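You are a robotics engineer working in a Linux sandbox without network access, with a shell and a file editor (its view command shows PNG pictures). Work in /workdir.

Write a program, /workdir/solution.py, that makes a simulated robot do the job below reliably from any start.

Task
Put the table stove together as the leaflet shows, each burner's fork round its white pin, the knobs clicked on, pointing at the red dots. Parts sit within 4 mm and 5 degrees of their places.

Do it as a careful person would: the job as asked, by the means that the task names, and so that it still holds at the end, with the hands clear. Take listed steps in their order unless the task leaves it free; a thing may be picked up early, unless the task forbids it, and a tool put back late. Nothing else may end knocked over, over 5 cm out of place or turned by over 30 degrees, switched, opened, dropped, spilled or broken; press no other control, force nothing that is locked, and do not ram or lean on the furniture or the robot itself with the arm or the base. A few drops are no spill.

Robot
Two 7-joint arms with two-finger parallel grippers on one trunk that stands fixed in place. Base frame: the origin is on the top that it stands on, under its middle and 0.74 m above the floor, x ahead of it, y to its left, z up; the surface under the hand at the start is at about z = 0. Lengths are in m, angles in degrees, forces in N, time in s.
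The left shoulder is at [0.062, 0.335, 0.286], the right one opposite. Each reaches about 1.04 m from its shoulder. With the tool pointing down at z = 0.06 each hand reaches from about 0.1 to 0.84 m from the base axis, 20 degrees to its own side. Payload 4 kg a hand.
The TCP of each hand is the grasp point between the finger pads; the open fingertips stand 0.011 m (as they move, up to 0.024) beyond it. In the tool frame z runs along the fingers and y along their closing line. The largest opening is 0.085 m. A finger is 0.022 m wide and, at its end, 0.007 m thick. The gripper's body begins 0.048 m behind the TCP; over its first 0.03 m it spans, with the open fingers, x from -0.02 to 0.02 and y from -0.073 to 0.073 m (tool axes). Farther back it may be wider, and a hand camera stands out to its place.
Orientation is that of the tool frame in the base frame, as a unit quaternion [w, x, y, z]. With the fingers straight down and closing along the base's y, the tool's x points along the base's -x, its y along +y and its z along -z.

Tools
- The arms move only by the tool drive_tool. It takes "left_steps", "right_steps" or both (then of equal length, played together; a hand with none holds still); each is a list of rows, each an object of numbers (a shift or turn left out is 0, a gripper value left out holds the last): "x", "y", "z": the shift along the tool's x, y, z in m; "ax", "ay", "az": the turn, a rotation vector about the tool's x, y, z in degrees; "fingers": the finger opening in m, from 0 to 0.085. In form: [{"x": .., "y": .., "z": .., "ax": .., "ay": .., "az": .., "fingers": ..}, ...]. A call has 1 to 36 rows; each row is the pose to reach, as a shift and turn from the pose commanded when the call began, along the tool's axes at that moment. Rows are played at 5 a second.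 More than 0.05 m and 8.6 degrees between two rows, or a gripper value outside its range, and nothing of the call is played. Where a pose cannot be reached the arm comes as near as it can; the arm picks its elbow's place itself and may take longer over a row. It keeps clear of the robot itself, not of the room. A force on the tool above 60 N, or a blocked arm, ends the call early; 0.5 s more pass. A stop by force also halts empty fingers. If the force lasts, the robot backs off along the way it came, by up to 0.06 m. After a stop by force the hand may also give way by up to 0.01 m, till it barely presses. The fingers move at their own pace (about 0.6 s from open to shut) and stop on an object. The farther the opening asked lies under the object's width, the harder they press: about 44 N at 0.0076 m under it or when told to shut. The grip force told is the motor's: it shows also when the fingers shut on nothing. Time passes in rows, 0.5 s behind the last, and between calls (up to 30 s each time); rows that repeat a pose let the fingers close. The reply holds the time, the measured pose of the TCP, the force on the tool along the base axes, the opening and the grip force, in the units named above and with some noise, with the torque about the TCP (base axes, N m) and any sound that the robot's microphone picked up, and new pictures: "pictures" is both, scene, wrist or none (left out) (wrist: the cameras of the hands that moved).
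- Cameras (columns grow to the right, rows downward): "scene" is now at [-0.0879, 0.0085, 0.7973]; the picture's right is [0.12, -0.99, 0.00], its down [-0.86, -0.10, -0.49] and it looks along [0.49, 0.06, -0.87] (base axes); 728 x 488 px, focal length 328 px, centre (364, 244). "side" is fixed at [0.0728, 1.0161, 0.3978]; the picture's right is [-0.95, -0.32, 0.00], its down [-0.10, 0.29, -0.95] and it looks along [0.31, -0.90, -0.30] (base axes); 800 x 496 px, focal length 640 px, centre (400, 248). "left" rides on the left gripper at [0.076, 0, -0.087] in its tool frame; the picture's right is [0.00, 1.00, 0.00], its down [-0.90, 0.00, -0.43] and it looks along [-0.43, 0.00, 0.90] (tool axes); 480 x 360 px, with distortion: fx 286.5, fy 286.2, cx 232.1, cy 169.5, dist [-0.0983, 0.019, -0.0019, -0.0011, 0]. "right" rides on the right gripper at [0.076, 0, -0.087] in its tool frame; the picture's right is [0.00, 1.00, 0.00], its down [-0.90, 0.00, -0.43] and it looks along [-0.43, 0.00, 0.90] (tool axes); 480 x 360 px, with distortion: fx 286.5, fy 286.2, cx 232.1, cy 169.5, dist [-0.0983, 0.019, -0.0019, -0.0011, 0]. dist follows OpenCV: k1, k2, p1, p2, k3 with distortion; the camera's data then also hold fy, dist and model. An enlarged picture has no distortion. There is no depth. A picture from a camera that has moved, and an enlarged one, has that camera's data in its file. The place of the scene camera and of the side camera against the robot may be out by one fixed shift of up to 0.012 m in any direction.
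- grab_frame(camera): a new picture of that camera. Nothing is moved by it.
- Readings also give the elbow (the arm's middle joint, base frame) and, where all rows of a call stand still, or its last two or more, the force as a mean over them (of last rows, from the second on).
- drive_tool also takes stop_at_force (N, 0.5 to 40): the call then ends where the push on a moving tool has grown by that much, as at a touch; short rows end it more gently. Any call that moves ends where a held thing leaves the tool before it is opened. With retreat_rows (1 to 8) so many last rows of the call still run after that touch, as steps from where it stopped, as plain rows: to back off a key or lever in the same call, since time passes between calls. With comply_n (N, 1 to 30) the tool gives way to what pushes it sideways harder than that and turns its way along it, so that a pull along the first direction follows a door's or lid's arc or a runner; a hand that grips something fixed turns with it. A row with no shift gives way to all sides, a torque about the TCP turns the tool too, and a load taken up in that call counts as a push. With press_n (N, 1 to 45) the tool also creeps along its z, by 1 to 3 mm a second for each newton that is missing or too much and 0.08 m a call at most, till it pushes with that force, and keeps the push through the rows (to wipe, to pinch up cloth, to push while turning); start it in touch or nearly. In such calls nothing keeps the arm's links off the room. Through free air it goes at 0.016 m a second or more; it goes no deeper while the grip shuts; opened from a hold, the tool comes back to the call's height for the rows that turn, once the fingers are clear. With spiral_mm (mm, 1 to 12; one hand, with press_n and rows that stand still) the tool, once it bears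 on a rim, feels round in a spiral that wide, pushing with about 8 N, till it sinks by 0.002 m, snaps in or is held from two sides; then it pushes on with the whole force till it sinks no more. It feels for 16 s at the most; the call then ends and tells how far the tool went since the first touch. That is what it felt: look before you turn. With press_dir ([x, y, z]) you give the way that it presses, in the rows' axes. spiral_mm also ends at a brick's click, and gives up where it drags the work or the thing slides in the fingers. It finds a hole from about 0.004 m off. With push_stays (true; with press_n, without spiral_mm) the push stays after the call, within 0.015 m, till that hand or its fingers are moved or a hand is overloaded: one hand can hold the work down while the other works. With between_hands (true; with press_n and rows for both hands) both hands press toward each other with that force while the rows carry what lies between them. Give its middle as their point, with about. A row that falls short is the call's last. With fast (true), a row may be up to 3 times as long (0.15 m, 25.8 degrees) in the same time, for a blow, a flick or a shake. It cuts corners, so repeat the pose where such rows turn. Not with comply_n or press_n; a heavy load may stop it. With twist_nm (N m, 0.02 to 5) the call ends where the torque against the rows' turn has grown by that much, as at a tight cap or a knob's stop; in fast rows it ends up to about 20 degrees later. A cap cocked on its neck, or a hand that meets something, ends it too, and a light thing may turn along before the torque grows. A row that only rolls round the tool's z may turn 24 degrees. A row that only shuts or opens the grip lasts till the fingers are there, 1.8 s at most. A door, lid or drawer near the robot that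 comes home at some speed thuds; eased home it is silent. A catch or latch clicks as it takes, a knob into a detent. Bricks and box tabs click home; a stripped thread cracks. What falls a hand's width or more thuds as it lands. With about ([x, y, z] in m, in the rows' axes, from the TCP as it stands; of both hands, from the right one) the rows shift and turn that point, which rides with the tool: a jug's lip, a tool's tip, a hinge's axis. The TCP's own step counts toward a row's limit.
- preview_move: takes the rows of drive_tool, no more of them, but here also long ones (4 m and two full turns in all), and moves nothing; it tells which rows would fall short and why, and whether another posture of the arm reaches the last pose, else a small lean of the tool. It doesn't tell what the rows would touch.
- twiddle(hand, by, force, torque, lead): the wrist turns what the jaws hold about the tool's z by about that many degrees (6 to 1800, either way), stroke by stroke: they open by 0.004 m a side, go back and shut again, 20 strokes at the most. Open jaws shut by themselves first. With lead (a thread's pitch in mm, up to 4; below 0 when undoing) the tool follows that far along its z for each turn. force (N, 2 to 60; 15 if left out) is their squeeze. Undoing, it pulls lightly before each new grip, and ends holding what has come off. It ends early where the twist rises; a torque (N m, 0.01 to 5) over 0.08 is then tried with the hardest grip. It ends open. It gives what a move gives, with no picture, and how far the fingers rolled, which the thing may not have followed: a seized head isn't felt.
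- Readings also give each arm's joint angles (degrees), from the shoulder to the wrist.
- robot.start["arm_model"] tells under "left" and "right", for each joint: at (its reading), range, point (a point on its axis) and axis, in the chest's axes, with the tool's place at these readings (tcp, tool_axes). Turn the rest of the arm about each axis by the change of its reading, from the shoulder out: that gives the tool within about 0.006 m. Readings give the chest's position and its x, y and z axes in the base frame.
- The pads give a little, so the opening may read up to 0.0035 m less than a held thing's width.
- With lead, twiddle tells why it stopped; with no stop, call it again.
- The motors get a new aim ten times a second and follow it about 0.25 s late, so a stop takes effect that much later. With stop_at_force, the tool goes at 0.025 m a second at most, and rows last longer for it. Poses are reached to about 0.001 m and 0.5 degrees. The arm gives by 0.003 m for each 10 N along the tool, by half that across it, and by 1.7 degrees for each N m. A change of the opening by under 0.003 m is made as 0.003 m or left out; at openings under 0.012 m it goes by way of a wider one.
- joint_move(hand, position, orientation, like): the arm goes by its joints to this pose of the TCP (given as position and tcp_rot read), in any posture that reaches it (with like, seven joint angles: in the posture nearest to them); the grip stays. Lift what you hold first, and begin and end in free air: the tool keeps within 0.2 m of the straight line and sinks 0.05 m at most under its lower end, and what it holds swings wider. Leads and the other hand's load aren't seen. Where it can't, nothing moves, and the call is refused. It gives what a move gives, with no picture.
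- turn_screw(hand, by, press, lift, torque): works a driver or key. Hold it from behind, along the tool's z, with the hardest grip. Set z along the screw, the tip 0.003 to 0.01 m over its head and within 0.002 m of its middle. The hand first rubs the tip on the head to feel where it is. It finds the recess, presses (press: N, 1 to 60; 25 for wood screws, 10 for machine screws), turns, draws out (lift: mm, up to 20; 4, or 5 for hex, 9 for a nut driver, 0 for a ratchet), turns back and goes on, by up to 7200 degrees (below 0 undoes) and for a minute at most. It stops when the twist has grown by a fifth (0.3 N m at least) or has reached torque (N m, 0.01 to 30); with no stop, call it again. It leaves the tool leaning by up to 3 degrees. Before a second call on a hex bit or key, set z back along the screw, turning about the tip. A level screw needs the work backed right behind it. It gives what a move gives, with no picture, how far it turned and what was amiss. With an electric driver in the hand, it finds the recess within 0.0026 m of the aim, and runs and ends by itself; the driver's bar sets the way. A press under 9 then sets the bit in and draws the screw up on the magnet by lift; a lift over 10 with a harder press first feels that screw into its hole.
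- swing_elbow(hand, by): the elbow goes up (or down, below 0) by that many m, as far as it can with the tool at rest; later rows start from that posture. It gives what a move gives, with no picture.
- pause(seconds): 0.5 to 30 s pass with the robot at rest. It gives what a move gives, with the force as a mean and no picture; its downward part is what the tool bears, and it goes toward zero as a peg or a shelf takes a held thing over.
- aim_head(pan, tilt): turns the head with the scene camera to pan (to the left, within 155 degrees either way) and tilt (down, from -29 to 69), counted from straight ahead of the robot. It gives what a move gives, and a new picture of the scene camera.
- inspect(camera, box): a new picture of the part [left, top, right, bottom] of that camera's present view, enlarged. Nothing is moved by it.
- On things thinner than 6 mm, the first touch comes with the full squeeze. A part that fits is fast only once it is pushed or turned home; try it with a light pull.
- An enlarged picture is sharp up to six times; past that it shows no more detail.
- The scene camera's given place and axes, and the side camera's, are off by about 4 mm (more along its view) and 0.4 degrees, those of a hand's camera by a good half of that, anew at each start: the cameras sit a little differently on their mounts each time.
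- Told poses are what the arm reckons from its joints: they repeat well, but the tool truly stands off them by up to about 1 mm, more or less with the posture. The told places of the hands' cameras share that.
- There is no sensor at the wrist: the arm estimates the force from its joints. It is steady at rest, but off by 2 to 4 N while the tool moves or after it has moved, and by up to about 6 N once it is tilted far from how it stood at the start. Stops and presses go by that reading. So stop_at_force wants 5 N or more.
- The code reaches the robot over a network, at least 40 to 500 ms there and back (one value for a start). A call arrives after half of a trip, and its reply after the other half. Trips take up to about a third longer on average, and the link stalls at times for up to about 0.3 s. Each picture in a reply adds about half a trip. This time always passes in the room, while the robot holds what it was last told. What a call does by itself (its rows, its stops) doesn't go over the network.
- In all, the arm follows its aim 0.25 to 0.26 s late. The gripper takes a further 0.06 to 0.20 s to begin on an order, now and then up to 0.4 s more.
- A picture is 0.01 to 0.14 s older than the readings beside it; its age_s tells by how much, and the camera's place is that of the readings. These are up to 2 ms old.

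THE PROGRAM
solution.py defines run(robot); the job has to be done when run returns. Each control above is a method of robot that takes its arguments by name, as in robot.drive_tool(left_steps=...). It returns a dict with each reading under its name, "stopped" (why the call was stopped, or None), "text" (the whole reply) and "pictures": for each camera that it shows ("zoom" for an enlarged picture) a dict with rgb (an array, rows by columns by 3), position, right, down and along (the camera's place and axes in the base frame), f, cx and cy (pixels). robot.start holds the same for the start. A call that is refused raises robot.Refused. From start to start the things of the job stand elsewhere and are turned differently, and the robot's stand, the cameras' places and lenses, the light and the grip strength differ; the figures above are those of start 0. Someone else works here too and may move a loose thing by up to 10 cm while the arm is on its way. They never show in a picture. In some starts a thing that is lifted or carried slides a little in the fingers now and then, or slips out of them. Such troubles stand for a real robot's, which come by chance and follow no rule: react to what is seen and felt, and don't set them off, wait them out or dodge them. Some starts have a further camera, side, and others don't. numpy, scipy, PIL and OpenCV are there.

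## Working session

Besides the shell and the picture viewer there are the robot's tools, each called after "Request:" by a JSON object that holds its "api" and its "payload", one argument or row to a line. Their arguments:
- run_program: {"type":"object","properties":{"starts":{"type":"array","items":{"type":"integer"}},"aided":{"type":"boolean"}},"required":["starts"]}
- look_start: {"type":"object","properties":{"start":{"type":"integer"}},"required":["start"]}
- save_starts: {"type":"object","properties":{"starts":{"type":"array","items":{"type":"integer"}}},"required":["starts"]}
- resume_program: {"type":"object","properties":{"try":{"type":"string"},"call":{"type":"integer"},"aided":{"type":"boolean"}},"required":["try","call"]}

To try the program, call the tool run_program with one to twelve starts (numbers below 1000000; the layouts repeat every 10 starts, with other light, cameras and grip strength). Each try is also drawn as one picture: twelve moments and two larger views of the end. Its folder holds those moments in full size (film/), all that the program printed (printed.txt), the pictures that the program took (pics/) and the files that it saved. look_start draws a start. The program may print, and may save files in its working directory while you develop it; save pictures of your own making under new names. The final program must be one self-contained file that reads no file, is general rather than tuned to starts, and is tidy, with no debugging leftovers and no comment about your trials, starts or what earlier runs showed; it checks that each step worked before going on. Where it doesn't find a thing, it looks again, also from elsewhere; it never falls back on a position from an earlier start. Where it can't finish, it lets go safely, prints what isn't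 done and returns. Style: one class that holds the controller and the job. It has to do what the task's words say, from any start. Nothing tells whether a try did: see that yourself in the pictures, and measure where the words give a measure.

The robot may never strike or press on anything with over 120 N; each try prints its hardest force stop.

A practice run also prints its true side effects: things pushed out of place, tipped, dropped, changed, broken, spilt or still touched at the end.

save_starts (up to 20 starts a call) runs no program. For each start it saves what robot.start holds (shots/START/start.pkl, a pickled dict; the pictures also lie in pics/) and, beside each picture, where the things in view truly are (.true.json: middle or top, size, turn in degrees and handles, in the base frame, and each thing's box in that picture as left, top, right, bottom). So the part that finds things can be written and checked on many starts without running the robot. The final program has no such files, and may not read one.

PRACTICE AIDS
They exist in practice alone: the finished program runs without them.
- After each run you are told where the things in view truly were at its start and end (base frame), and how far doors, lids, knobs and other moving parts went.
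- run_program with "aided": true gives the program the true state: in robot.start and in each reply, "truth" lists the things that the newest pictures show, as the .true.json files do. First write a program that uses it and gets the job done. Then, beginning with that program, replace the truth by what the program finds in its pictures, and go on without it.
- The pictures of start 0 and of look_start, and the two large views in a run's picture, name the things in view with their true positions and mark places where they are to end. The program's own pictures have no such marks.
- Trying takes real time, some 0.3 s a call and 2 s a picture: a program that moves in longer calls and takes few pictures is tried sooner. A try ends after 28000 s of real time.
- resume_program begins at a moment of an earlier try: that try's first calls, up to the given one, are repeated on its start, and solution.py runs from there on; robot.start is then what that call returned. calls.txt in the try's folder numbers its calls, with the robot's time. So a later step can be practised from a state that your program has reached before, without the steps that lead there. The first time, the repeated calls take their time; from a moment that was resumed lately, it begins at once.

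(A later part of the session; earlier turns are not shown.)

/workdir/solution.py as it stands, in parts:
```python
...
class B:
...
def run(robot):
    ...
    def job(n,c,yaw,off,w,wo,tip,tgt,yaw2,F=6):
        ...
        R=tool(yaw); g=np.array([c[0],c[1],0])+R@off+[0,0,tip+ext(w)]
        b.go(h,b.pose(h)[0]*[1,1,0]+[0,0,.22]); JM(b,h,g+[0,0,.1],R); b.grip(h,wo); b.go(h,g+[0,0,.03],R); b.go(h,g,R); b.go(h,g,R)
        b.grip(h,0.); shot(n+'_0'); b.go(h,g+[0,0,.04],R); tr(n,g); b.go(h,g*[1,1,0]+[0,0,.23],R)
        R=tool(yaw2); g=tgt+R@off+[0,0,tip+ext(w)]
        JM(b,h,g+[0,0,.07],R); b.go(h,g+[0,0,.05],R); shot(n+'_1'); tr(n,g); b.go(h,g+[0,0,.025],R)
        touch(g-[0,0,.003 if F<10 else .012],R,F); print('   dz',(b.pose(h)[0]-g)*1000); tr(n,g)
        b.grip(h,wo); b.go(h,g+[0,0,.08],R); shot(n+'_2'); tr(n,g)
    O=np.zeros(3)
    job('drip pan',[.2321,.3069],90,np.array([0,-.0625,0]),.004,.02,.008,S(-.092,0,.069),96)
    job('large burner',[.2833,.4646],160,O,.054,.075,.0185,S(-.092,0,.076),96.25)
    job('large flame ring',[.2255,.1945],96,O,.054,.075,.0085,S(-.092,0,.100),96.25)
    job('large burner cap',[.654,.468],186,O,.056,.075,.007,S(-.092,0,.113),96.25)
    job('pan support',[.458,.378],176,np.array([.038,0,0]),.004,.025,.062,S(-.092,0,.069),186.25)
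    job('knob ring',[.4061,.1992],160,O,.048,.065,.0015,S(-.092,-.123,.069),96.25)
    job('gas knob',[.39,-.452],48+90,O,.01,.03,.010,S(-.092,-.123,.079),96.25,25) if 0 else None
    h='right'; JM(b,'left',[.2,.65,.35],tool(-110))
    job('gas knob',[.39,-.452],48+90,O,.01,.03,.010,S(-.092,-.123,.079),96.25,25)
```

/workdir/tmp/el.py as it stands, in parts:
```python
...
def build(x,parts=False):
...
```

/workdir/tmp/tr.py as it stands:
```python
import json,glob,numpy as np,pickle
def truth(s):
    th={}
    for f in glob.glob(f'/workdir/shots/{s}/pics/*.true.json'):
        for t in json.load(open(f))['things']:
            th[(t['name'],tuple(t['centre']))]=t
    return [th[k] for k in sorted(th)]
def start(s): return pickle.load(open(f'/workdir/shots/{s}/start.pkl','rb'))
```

View /workdir/tmp/b.png

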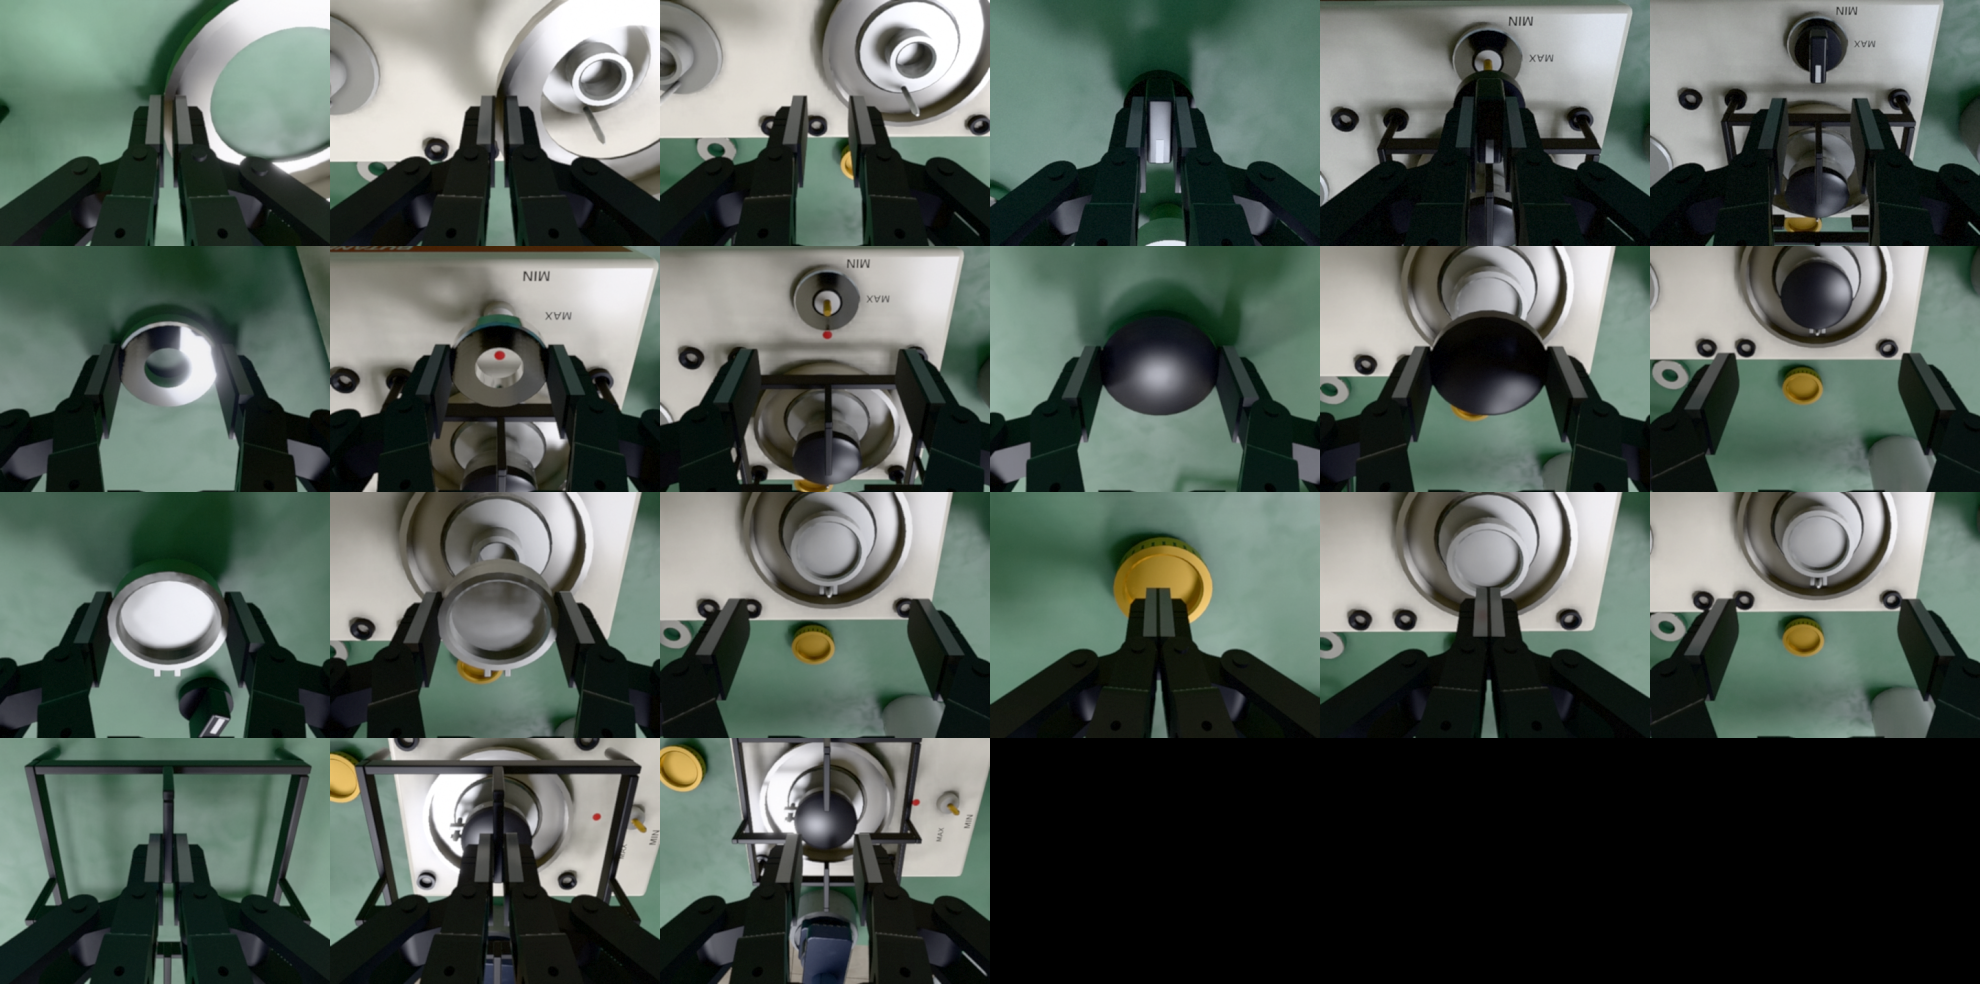

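View /workdir/tmp/a.png

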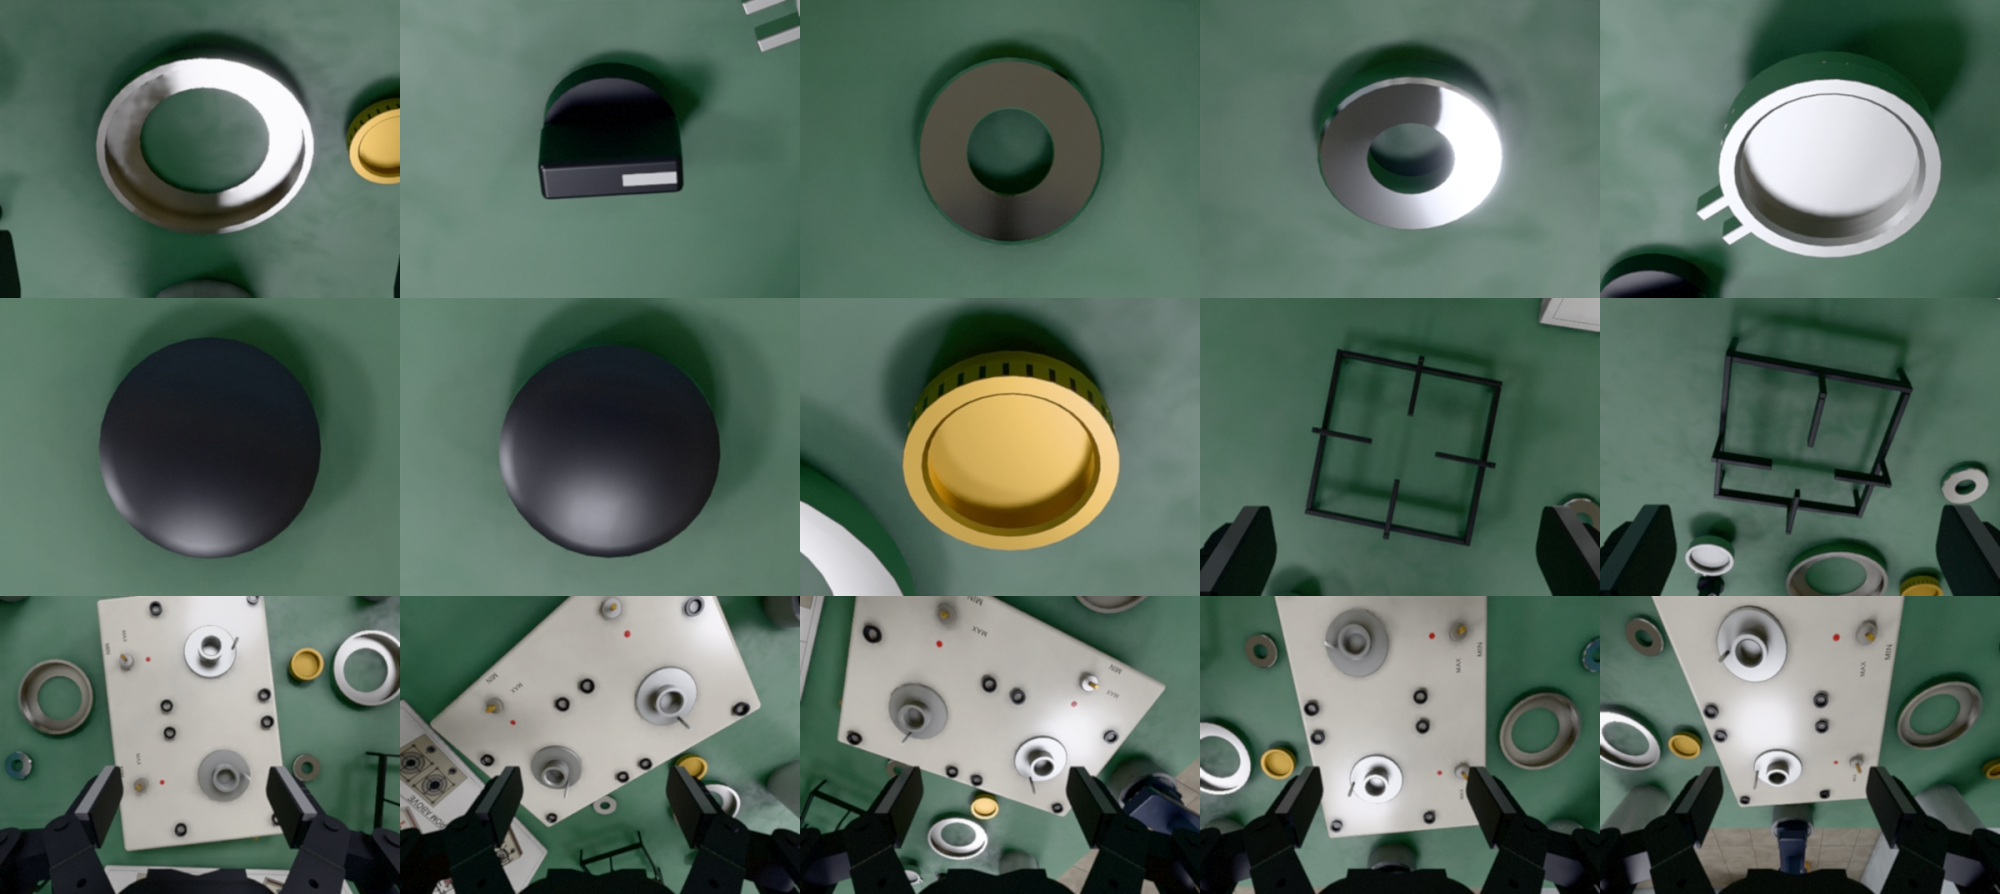

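```bash
mkdir -p /workdir/src; cd /workdir; cat > src/a_geo.py <<'EOF'
"""Assembles the two-burner table stove in the order of its leaflet.

Lengths are millimetres, angles degrees, poses 4x4 matrices in the base frame. Every thing is a
union of upright prisms in its own frame. The same prisms give the edges that are matched in the
pictures and the obstacles that the arms keep clear of.
"""
import itertools
from types import SimpleNamespace

import cv2
import numpy as np
from scipy.spatial.transform import Rotation

X, Y, Z = 0, 1, 2
inv = np.linalg.inv


# ---------------------------------------------------------------- poses

def turn(axis, degrees):
    """The pose(s) turned about one coordinate axis."""
    angle = np.radians(degrees)
    pose = np.tile(np.eye(4), np.shape(angle) + (1, 1))
    i, j = (axis + 1) % 3, (axis + 2) % 3
    pose[..., i, i] = pose[..., j, j] = np.cos(angle)
    pose[..., j, i], pose[..., i, j] = np.sin(angle), -np.sin(angle)
    return pose


def shift(x=0., y=0., z=0.):
    """The pose(s) shifted along the coordinate axes."""
    offset = np.stack(np.broadcast_arrays(x, y, z), -1)
    pose = np.tile(np.eye(4), offset.shape[:-1] + (1, 1))
    pose[..., :3, 3] = offset
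    return pose


def pose_of(twist):
    """The pose for a shift (three numbers) and a rotation vector (three more)."""
    pose = shift(*twist[:3])
    pose[:3, :3] = Rotation.from_rotvec(twist[3:], degrees=True).as_matrix()
    return pose


def twist_of(pose):
    return np.r_[pose[:3, 3], Rotation.from_matrix(pose[:3, :3]).as_rotvec(degrees=True)]


def moved(pose, points):
    return points @ pose[..., :3, :3].swapaxes(-1, -2) + pose[..., None, :3, 3]


def length(vectors):
    return np.sqrt((vectors * vectors).sum(-1))


def unit(vectors):
    return vectors / (length(vectors)[..., None] + 1e-9)


def apart(a, b):
    """The level distance between the origins of poses."""
    return length(a[..., :2, 3] - b[..., :2, 3])


def tilt_of(pose):
    return np.degrees(np.arccos(np.clip(pose[..., 2, 2], -1, 1)))


def grid(*axes):
    """All combinations of the given values, as one flat array for each axis."""
    return [values.ravel() for values in np.meshgrid(*axes, indexing='ij')]


def steps(reach, pitch):
    count = int(round(reach / pitch))
    return np.arange(-count, count + 1) * float(pitch)


# ---------------------------------------------------------------- shapes

UNSEEN, FACE, BLACK, WHITE = range(4)  # which edges of a prism show in pictures


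def disc(radius, low, high, look=FACE, hole=0., x=0., y=0.):
    return x, y, 0., 0., radius, hole, low, high, look


def block(x, y, half_x, half_y, low, high, look=FACE):
    return x, y, half_x, half_y, 0., 0., low, high, look


def four_ways(x, y, half_x, half_y, *rest):
    return [(x, y, half_x, half_y, *rest), (-y, x, half_y, half_x, *rest),
            (-x, -y, half_x, half_y, *rest), (y, -x, half_y, half_x, *rest)]


def outline(prism, pitch):
    """Rows of point, direction and facing (1 top, -1 bottom, 0 upright) along a prism's edges."""
    x, y, half_x, half_y, radius, hole, low, high, _ = prism
    rim, rows = [], []
    for r in filter(None, (radius, hole)):
        count = int(np.clip(2 * np.pi * r / pitch, 12, 72))
        for a in np.arange(count) * 2 * np.pi / count:
            rim.append((x + r * np.cos(a), y + r * np.sin(a), -np.sin(a), np.cos(a)))
    if not radius:
        corners = np.array([x, y]) + np.array([(1, 1), (-1, 1), (-1, -1), (1, -1)]) * (half_x, half_y)
        for a, b in zip(corners, np.roll(corners, -1, 0)):
            count = int(np.clip(length(b - a) / pitch, 1, 40))
            rim += [(*(a + (b - a) * (i + .5) / count), *unit(b - a)) for i in range(count)]
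            rows += [(*a, z, 0, 0, 1, 0) for z in np.arange(low + pitch / 2, high, pitch)]
    for px, py, dx, dy in rim:
        rows += [(px, py, high, dx, dy, 0, 1), (px, py, low, dx, dy, 0, -1)]
    return np.array(rows, float)


def shape(name, prisms, pitch=3., **traits):
    prisms = np.array(prisms, float)
    outlines = [outline(prism, pitch) for prism in prisms]
    edges = np.vstack(outlines)
    owner = np.repeat(np.arange(len(prisms)), [len(rows) for rows in outlines])
    low, high = edges[:, :3].min(0), edges[:, :3].max(0)
    return SimpleNamespace(name=name, prisms=prisms, points=edges[:, :3], ways=edges[:, 3:6], facing=edges[:, 6],
                           owner=owner, look=prisms[owner, 8], low=low, high=high, radius=high[0], **traits)


def level_distance(prisms, x, y):
    """Signed distance from the prisms' cross sections; the last axis runs over the prisms."""
    x, y = x - prisms[:, 0], y - prisms[:, 1]
    a, b = abs(x) - prisms[:, 2], abs(y) - prisms[:, 3]
    outer = np.hypot(np.maximum(a, 0), np.maximum(b, 0)) + np.minimum(np.maximum(a, b), 0) - prisms[:, 4]
    return np.where(prisms[:, 5] > 0, np.maximum(outer, prisms[:, 5] - np.hypot(x, y)), outer)


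def distance(prisms, points):
    """Signed distance of points from the nearest prism."""
    a = level_distance(prisms, points[..., :1], points[..., 1:2])
    b = np.maximum(prisms[:, 6] - points[..., 2:], points[..., 2:] - prisms[:, 7])
    return (np.hypot(np.maximum(a, 0), np.maximum(b, 0)) + np.minimum(np.maximum(a, b), 0)).min(-1)


def pierced(prisms, points, rays, start):
    """Whether each line, from `start` along its ray onward, runs through one of the prisms."""
    rays = np.where(abs(rays) < 1e-6, 1e-6, rays)[:, None]
    points = points[:, None]
    half = prisms[:, 2:4] + prisms[:, 4:5]
    a = (np.c_[prisms[:, :2] - half, prisms[:, 6]] - points) / rays
    b = (np.c_[prisms[:, :2] + half, prisms[:, 7]] - points) / rays
    enter, leave = np.maximum(np.minimum(a, b).max(-1), start), np.maximum(a, b).min(-1)
    line, prism = np.nonzero(enter < leave)
    along = np.linspace(enter[line, prism], leave[line, prism], 9)
    spots = points[line, 0] + along[..., None] * rays[line, 0]
    inside = level_distance(prisms[prism], spots[..., 0], spots[..., 1]).min(0, initial=1) < 1e-6
    return np.bincount(line[inside], minlength=len(points)) > 0


def thing(kind, pose):
    return SimpleNamespace(kind=kind, pose=pose, station=None)


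# ---------------------------------------------------------------- the stove and its parts
# plane: the height of the outline that is looked for first. fold: how many ways round it fits, 0 for any.
# seat: its place at a station. lead: how far above the seat it is still clear of the stove's fittings.
# width, opening: the fingers on it and round it. tip: the fingertips' height on it.
# holds: where it may be gripped, as x, y and the turn of the hand.

STATIONS = (-92., 92.)
ACROSS = [(0, 0, 0)]
BESIDE_FORK = [(0, 0, angle + side) for side in (90, 270) for angle in (0, -15, 15, -30, 30)]


def burner(name, r):
    prongs = [block(x, r + 4.9, 1.55, 6.1, 17, 24) for x in (-5.15, 5.15)]
    return shape(name, [disc(r, 24, 31, hole=r - 3.7), disc(r, 17, 24, UNSEEN), disc(11.7, 0, 17, UNSEEN), *prongs],
                 2., colour='steel', plane=31, fold=1, seat=(0, 0, 76), lead=42,
                 width=2 * r, opening=2 * r + 18, tip=18.5, holds=BESIDE_FORK)


def flame_ring(name, r):
    return shape(name, [disc(r, 12, 19, hole=r - 4.7), disc(r, 7, 12, UNSEEN), disc(r - 6, 0, 7, UNSEEN)],
                 colour='brass', plane=19, fold=0, seat=(0, 0, 100), lead=18,
                 width=2 * r, opening=2 * r + 18, tip=8.5, holds=ACROSS)


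def cap(name, r):
    return shape(name, [disc(r, 6, 13.5, BLACK), disc(r / 2, 13.5, 16, BLACK), disc(r - 8, 0, 6, BLACK)],
                 colour='black', plane=10, fold=0, seat=(0, 0, 113), lead=14,
                 width=2 * r - .5, opening=2 * r + 18, tip=7, holds=ACROSS)


PAN = shape('drip pan', [disc(65, 2, 16, hole=60.5), disc(60.5, 0, 2, hole=40)],
            colour='steel', plane=16, fold=0, seat=(0, 0, 70), lead=48,
            width=4.7, opening=22, tip=7, holds=[(0, 62.5, 0), (0, -62.5, 0)])
SUPPORT = shape('pan support',
                four_ways(72, 0, 2, 72, 0, 0, 26, 38, BLACK) + four_ways(72, 72, 3.1, 3.1, 0, 0, 0, 38, BLACK)
                + four_ways(72, 0, 2, 2, 0, 0, 38, 63, BLACK) + four_ways(50, 0, 24, 2, 0, 0, 63, 74, BLACK),
                6., colour='black', plane=32, fold=4, seat=(0, 0, 70), lead=16,
                width=4.7, opening=25, tip=62, holds=[(40, 0, 0), (-40, 0, 0)])
KNOB_RING = shape('knob ring', [disc(23.4, 0, 9, hole=11.2)],
                  2., colour='chrome', plane=9, fold=0, seat=(0, -123, 70), lead=30,
                  width=47.2, opening=64, tip=1.5, holds=ACROSS)
KNOB = shape('gas knob', [disc(18, 0, 8, BLACK), block(0, 0, 5.5, 17.3, 8, 27, BLACK), block(0, 10, 1.8, 6.5, 27, 27.1, WHITE)],
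             2., colour='black', plane=5, fold=1, seat=(0, -123, 80), lead=20,
             width=11.9, opening=28, tip=10, holds=[(0, 0, 90), (0, 0, 270)])
BURNERS = burner('large burner', 27), burner('small burner', 21)
FLAME_RINGS = flame_ring('large flame ring', 27), flame_ring('small flame ring', 21)
CAPS = cap('large burner cap', 28), cap('small burner cap', 22)
LEAFLET_ORDER = [(kind, station)
                 for pair in ((PAN, PAN), BURNERS, FLAME_RINGS, CAPS, (SUPPORT, SUPPORT), (KNOB_RING, KNOB_RING), (KNOB, KNOB))
                 for station, kind in enumerate(pair)]
PARTS = list({kind.name: kind for kind, _ in LEAFLET_ORDER}.values())


def fittings(x, pin):
    """Cups, plate, socket, pin, red dot, boss and spindle of one station."""
    cups = [disc(9.4, 70, 76, BLACK, x=x + a, y=b) for a in (-72, 72) for b in (-72, 72)]
    return cups + [disc(39.2, 70, 72, x=x), disc(18, 72, 93, hole=14.4, x=x), disc(2.5, 72, 113, UNSEEN, x=x, y=pin),
                   disc(3.7, 70, 70.1, x=x, y=-92), disc(10.6, 70, 76, UNSEEN, x=x, y=-123),
                   disc(3, 76, 95, UNSEEN, x=x, y=-123)]


STOVE = shape('stove', [block(0, -33.8, 190, 125, 0, 70, UNSEEN), block(199, -33.8, 9, 110, 0, 55, UNSEEN)]
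              + fittings(STATIONS[0], 32.5) + fittings(STATIONS[1], 26.5), 4., colour=None, plane=70, fold=1)
LEAFLET = shape('leaflet', [block(0, 152, 210, 152, -3, 0), block(0, 152, 205, 147, -150, -3, UNSEEN)], 10.)
LEAFLET_SLOPE = 60
TRUNK = shape('trunk', [disc(58, 0, 100), block(-35, 0, 70, 35, 0, 200), block(-90, 0, 85, 40, 200, 900)], 99.)
COLUMN = shape('column', [disc(56, 0, 340)], 99.)


# ---------------------------------------------------------------- the arms

HANDS = ('left', 'right')
SHOULDER = {'left': shift(60, 330, 285.7), 'right': shift(60, -330, 285.7)}
JOINT_SIGNS = {'left': np.array([-1, 1, 1, 1, 1, 1, 1]), 'right': np.array([1, 1, -1, 1, -1, 1, -1])}
UPPER_ARM, FOREARM, WRIST_TO_TOOL = 420.8, 314.3, 309.5
LOWEST = np.array([-150, -60, -1, 14, -80, 4, -163])
HIGHEST = np.array([150, 110, 1, 142.5, 80, 112, 163])
PARKED = {'left': np.array([62., -5, 0, 100, 0, 85, 0]), 'right': np.array([-62., -5, 0, 100, 0, 85, 0])}
LINKS = [shape('upper arm', [disc(55, -UPPER_ARM, 50)], 99.), shape('forearm', [disc(50, -FOREARM, 50)], 99.),
         shape('hand', [disc(50, -WRIST_TO_TOOL, 0), block(30, 0, 75, 75, -150, 25)], 99.)]
FINGERS_DOWN = turn(Y, 180)
WIDE_OPEN = 85.


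def links(hand, joints):
    """The poses of elbow, wrist and tool."""
    q = np.moveaxis(joints, -1, 0)
    elbow = SHOULDER[hand] @ turn(Z, q[0]) @ turn(Y, q[1]) @ turn(Z, q[2]) @ shift(z=UPPER_ARM)
    wrist = elbow @ turn(Y, q[3]) @ shift(z=FOREARM)
    return elbow, wrist, wrist @ turn(Z, q[4]) @ turn(Y, q[5]) @ turn(Z, q[6] + 180) @ shift(z=WRIST_TO_TOOL)


def joints_for(hand, tool):
    """The joint angles for tool poses, with the elbow straight above the line from shoulder to wrist."""
    wrist = (inv(SHOULDER[hand]) @ tool @ shift(z=-WRIST_TO_TOOL))[..., :3, 3]
    span = length(wrist)
    bend = np.arccos(np.clip((span ** 2 - UPPER_ARM ** 2 - FOREARM ** 2) / (2 * UPPER_ARM * FOREARM), -1, 1))
    slope = np.arccos(wrist[..., 2] / span) - np.arctan2(FOREARM * np.sin(bend), UPPER_ARM + FOREARM * np.cos(bend))
    swing = np.arctan2(wrist[..., 1], wrist[..., 0])
    rest = turn(Y, -np.degrees(slope + bend)) @ turn(Z, -np.degrees(swing)) @ tool @ turn(Z, 180)
    return np.degrees(np.stack([swing, slope, 0 * swing, bend, np.arctan2(rest[..., 1, 2], rest[..., 0, 2]),
                                np.arccos(np.clip(rest[..., 2, 2], -1, 1)),
                                np.arctan2(rest[..., 2, 1], -rest[..., 2, 0])], -1))


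def strain(joints):
    """A cost that grows toward the joints' limits and is infinite past them."""
    room = np.minimum(joints - LOWEST, HIGHEST - joints)
    cost = (np.clip(1 - room[..., 3:] / (5, 40, 8, 25), 0, 1) ** 2).sum(-1) + np.clip(1 - joints[..., 3] / 35, 0, 1)
    return np.where(room.min(-1) < 0, np.inf, cost + .3 * (joints[..., 6] / 160) ** 2)


def fingertip(opening):
    """How far the fingertips stand beyond the tool point; they swing on parallel links."""
    return 10.6 + 57.15 * (np.sqrt(1 - ((opening / 2 - 5) / 57.15) ** 2) - .7547)


def finger_sections(opening, side):
    """Rows of balls (x, y, z, radius) in the tool frame, from a finger's tip back to its knuckle."""
    tip = fingertip(opening)
    rows = [[(x, side * (opening / 2 + r), tip - back, r) for x in xs]
            for back, r, xs in ((3.5, 3.5, (-7.5, 0, 7.5)), (11, 3.8, (-7.2, 0, 7.2)), (21, 5.5, (-5.5, 5.5)),
                                (33, 8, (-4, 4)), (47, 13, (0,)))]
    return [np.array(row) for row in rows + [[(0, side * (42 + opening / 7), -63, 20)]]]


def hand_balls(opening):
    body = [(0, 0, -72, 26), (0, 0, -105, 42), (0, 0, -150, 45), (0, 0, -200, 47), (0, 0, -255, 48),
            (76, -22, -100, 26), (76, 22, -100, 26), (45, 0, -125, 32)]
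    return np.vstack(finger_sections(opening, 1) + finger_sections(opening, -1) + [body])


def clearance(hand, joints, balls, obstacles):
    """For each posture and each obstacle, the gap to the arm and to the balls that ride on the tool."""
    elbow, wrist, tool = links(hand, joints)
    limb = np.array([(0, 0, -back) for back in (0, 80, 160, 240)], float)
    centres = np.concatenate([moved(elbow, limb[:3]), moved(wrist, limb), moved(tool, balls[:, :3])], -2)
    radii = np.broadcast_to(np.r_[[52.] * 7, balls[:, 3]], centres.shape[:-1])
    gaps = np.empty(joints.shape[:-1] + (len(obstacles),))
    for i, obstacle in enumerate(obstacles):
        kind, local = obstacle.kind, moved(inv(obstacle.pose), centres)
        gap = np.maximum(kind.low - local, local - kind.high).max(-1) - radii
        near = gap < 30
        gap[near] = distance(kind.prisms, local[near]) - radii[near]
        gaps[..., i] = gap.min(-1)
    return gaps

EOF
cat > src/c_ctl.py <<'EOF'

class StoveAssembly:
    """Drives the two arms and does the job."""

    def __init__(self, robot):
        self.robot = robot
        self.state = dict(robot.start)
        self.aim = {hand: self.tool(hand) for hand in HANDS}
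        self.mount = {hand: np.eye(4) for hand in HANDS}
        self.stove = None
        self.parts = []
        self.held = None
        self.room = [thing(shape('not yet seen', [block(700, 0, 550, 1500, 0, 265)], 999.), np.eye(4))]

    # ------------------------------------------------------------ readings

    def call(self, control, **arguments):
        reply = getattr(self.robot, control)(**arguments)
        self.state.update(reply)
        return reply

    def tool(self, hand):
        w, x, y, z = self.state[hand + '_tcp_rot']
        pose = shift(*np.multiply(self.state[hand + '_position'], 1000))
        pose[:3, :3] = Rotation.from_quat([x, y, z, w]).as_matrix()
        return pose

    def joints(self, hand):
        return JOINT_SIGNS[hand] * self.state[hand + '_joint angles']

    def opening(self, hand):
        return float(np.clip(1000 * self.state[hand + '_grip_width'], 0, WIDE_OPEN))

    def obstacles(self, hand, without=None):
        """All that this hand has to keep clear of. The other arm counts as parked once the stove is known."""
        other = HANDS[hand == 'left']
        arm = links(other, self.joints(other) if self.stove is None else PARKED[other])
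        fixed = [thing(TRUNK, np.eye(4))] + [thing(COLUMN, shift(*SHOULDER[side][:2, 3])) for side in HANDS]
        loose = [part for part in self.parts if part is not without and not (self.held and part is self.held.part)]
        return self.room + fixed + loose + [thing(kind, pose) for kind, pose in zip(LINKS, arm)]

    # ------------------------------------------------------------ moving

    def route(self, hand, goal):
        """Postures to pass, such that moving the joints evenly from one to the next touches nothing."""
        start, balls, obstacles = self.joints(hand), hand_balls(self.opening(hand)), self.obstacles(hand)
        if self.held and self.held.hand == hand:
            points = self.held.part.kind.points[::4]
            balls = np.vstack([balls, np.c_[moved(self.held.pose, points), np.full(len(points), 2.)]])
        ends = np.array([start, goal])
        end_tools, end_gaps = links(hand, ends)[2], clearance(hand, ends, balls, obstacles)

        def raised(tool):
            rise, limit = grid((40., 90, 150, 230), (720., 420))
            wrist = (inv(SHOULDER[hand]) @ tool @ shift(z=-WRIST_TO_TOOL))[:3, 3]
            limit = np.minimum(limit, np.sqrt(np.maximum(715 ** 2 - (wrist[2] + rise) ** 2, 1)))
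            pull = np.minimum(limit / length(wrist[:2]) - 1, 0)
            postures = joints_for(hand, shift(wrist[0] * pull, wrist[1] * pull, rise) @ tool)
            return [()] + [(tuple(q),) for q in np.unique(postures[np.isfinite(strain(postures))].round(1), axis=0)]

        def travel(a, b):
            return length(np.subtract(a, b) * (6, 6, 3, 4, 2, 3, .8))

        def free(a, b):
            postures = np.linspace(a, b, int(travel(a, b) / 8) + 3)
            away = length(links(hand, postures)[2][:, None, :3, 3] - end_tools[:, :3, 3])
            needed = np.minimum((end_gaps - 2 + .15 * away[..., None]).min(1), 18)
            return (clearance(hand, postures, balls, obstacles) >= needed).all()

        ways = [(tuple(start), *up, *down, tuple(goal)) for up in raised(end_tools[0]) for down in raised(end_tools[1])]
        ways.sort(key=lambda way: sum(travel(a, b) + 30 for a, b in zip(way, way[1:])))
        known = {}
        for way in ways:
            legs = list(zip(way, way[1:]))
            if all(known[leg] if leg in known else known.setdefault(leg, free(*leg)) for leg in legs):
                return [q for a, b in legs for q in np.linspace(a, b, int(abs(a[0] - b[0]) / 65) + 2)[1:]]
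        return None

    def travel(self, hand, goal):
        """Takes the tool to a pose through free air. Tells whether it got there."""
        other = HANDS[hand == 'left']
        if self.stove is not None and not self.parked(other) and not self.park(other):
            return False
        way = self.route(hand, joints_for(hand, goal))
        for joints in way or []:
            pose = links(hand, joints)[2]
            x, y, z, w = Rotation.from_matrix(pose[:3, :3]).as_quat().tolist()
            try:
                reply = self.call('joint_move', hand=hand, position=(pose[:3, 3] / 1000).tolist(),
                                  orientation=[w, x, y, z], like=(JOINT_SIGNS[hand] * joints).tolist())
            except self.robot.Refused:
                return False
            if not self.arrived(hand, pose, reply):
                return False
        return way is not None

    def arrived(self, hand, goal, reply):
        miss = twist_of(inv(goal) @ self.tool(hand))
        there = not reply['stopped'] and length(miss[:3]) < 4 and length(miss[3:]) < 2
        self.aim[hand] = goal if there else self.tool(hand)
        return there

    def parked(self, hand):
        return length((self.tool(hand) - links(hand, PARKED[hand])[2])[:3, 3]) < 20

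    def park(self, hand):
        return self.parked(hand) or self.travel(hand, links(hand, PARKED[hand])[2])
EOF
cat > dev/build.sh <<'EOF'
#!/bin/sh
# usage: build.sh [tail]
cd /workdir; cat src/*.py > tmp/core.py
if [ -n "$1" ]; then cat tmp/core.py "$@" > solution.py; else cp tmp/core.py solution.py; fi
python3 -m py_compile solution.py
EOF
chmod +x dev/build.sh
cat > dev/t1.py <<'EOF'

def run(robot):
    import pickle, time
    s = StoveAssembly(robot)
    for h in HANDS:
        t=time.time()
        print(h, np.round((links(h,s.joints(h))[2]-s.tool(h))[:3,3],1), s.park(h), s.joints(h), s.state['t'], round(time.time()-t,1))
    out=[]
    for pan,tilt in ((22,58),(-25,58)):
        r=s.call('aim_head',pan=pan,tilt=tilt); p=r['pictures']['scene']; H,W=p['rgb'].shape[:2]
        tiles=[]
        t=time.time()
        for i in range(3):
            for j in range(3):
                tiles.append(robot.inspect(camera='scene',box=[j*W//3,i*H//3,(j+1)*W//3+1,(i+1)*H//3+1])['pictures']['zoom'])
        print(time.time()-t,[(z['f'],z['cx'],z['cy'],z['rgb'].shape) for z in tiles[:2]])
        out.append((p,tiles))
    w={h:robot.inspect(camera=h,box=[0,0,480,360])['pictures']['zoom'] for h in HANDS}
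    pickle.dump(dict(scene=out,wrist=w,state={k:v for k,v in s.state.items() if k!='pictures'}),open('survey.pkl','wb'))
EOF
dev/build.sh dev/t1.py; python3 - <<'EOF'
import sys,time; sys.path.insert(0,'/workdir/tmp')
t=time.time()
from core import *
print(time.time()-t)
from tr import *
for i in range(10):
    s=StoveAssembly(SimpleNamespace(start=start(i)))
    for h in HANDS:
        t=time.time(); w=s.route(h,joints_for(h,links(h,PARKED[h])[2])); print(i,h,np.round((links(h,s.joints(h))[2]-s.tool(h))[:3,3],1),None if w is None else len(w),round(time.time()-t,2))
        s.state[h+'_joint angles']=PARKED[h]*JOINT_SIGNS[h]
print([(k.name,len(k.points)) for k in PARTS+[STOVE]])
EOF
```

```text
0.5081703662872314
0 left [ 4.1 -0.8 -0.5] 2 0.01
0 right [ -1.6 -12.9  -6.1] 3 0.01
1 left [ 2.6 -0.3 -3.3] 2 0.01
1 right [-2.3  2.8  0.5] 1 0.01
2 left [ 4.2 -0.9 -0.7] 2 0.01
2 right [ 9.1  0.7 -2.4] 1 0.01
3 left [0.5 1.1 0.1] 2 0.01
3 right [-4.9  1.4  2.1] 1 0.01
4 left [ 6.3  0.3 -0.7] 1 0.01
4 right [ 4.1  0.8 -1.3] 2 0.01
5 left [-0.8 13.5 -6.8] 3 0.01
5 right [ 4.9  1.1 -1. ] 2 0.01
6 left [ 2.1 -0.  -0.9] 2 0.01
6 right [-12.   -0.2   3. ] 3 0.01
7 left [ 2.7 -0.1 -1.6] 2 0.01
7 right [-3.9  4.7  0.7] 1 0.01
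8 left [ 7.3 -0.7 -2.2] 2 0.01
8 right [14.4 -0.2 -4.1] 1 0.01
9 left [0.5 1.  0.1] 2 0.01
9 right [-8.   1.6  2.5] 1 0.01
[('drip pan', 576), ('large burner', 584), ('small burner', 520), ('large flame ring', 402), ('small flame ring', 302), ('large burner cap', 256), ('small burner cap', 196), ('pan support', 832), ('knob ring', 214), ('gas knob', 264), ('stove', 1496)]
```

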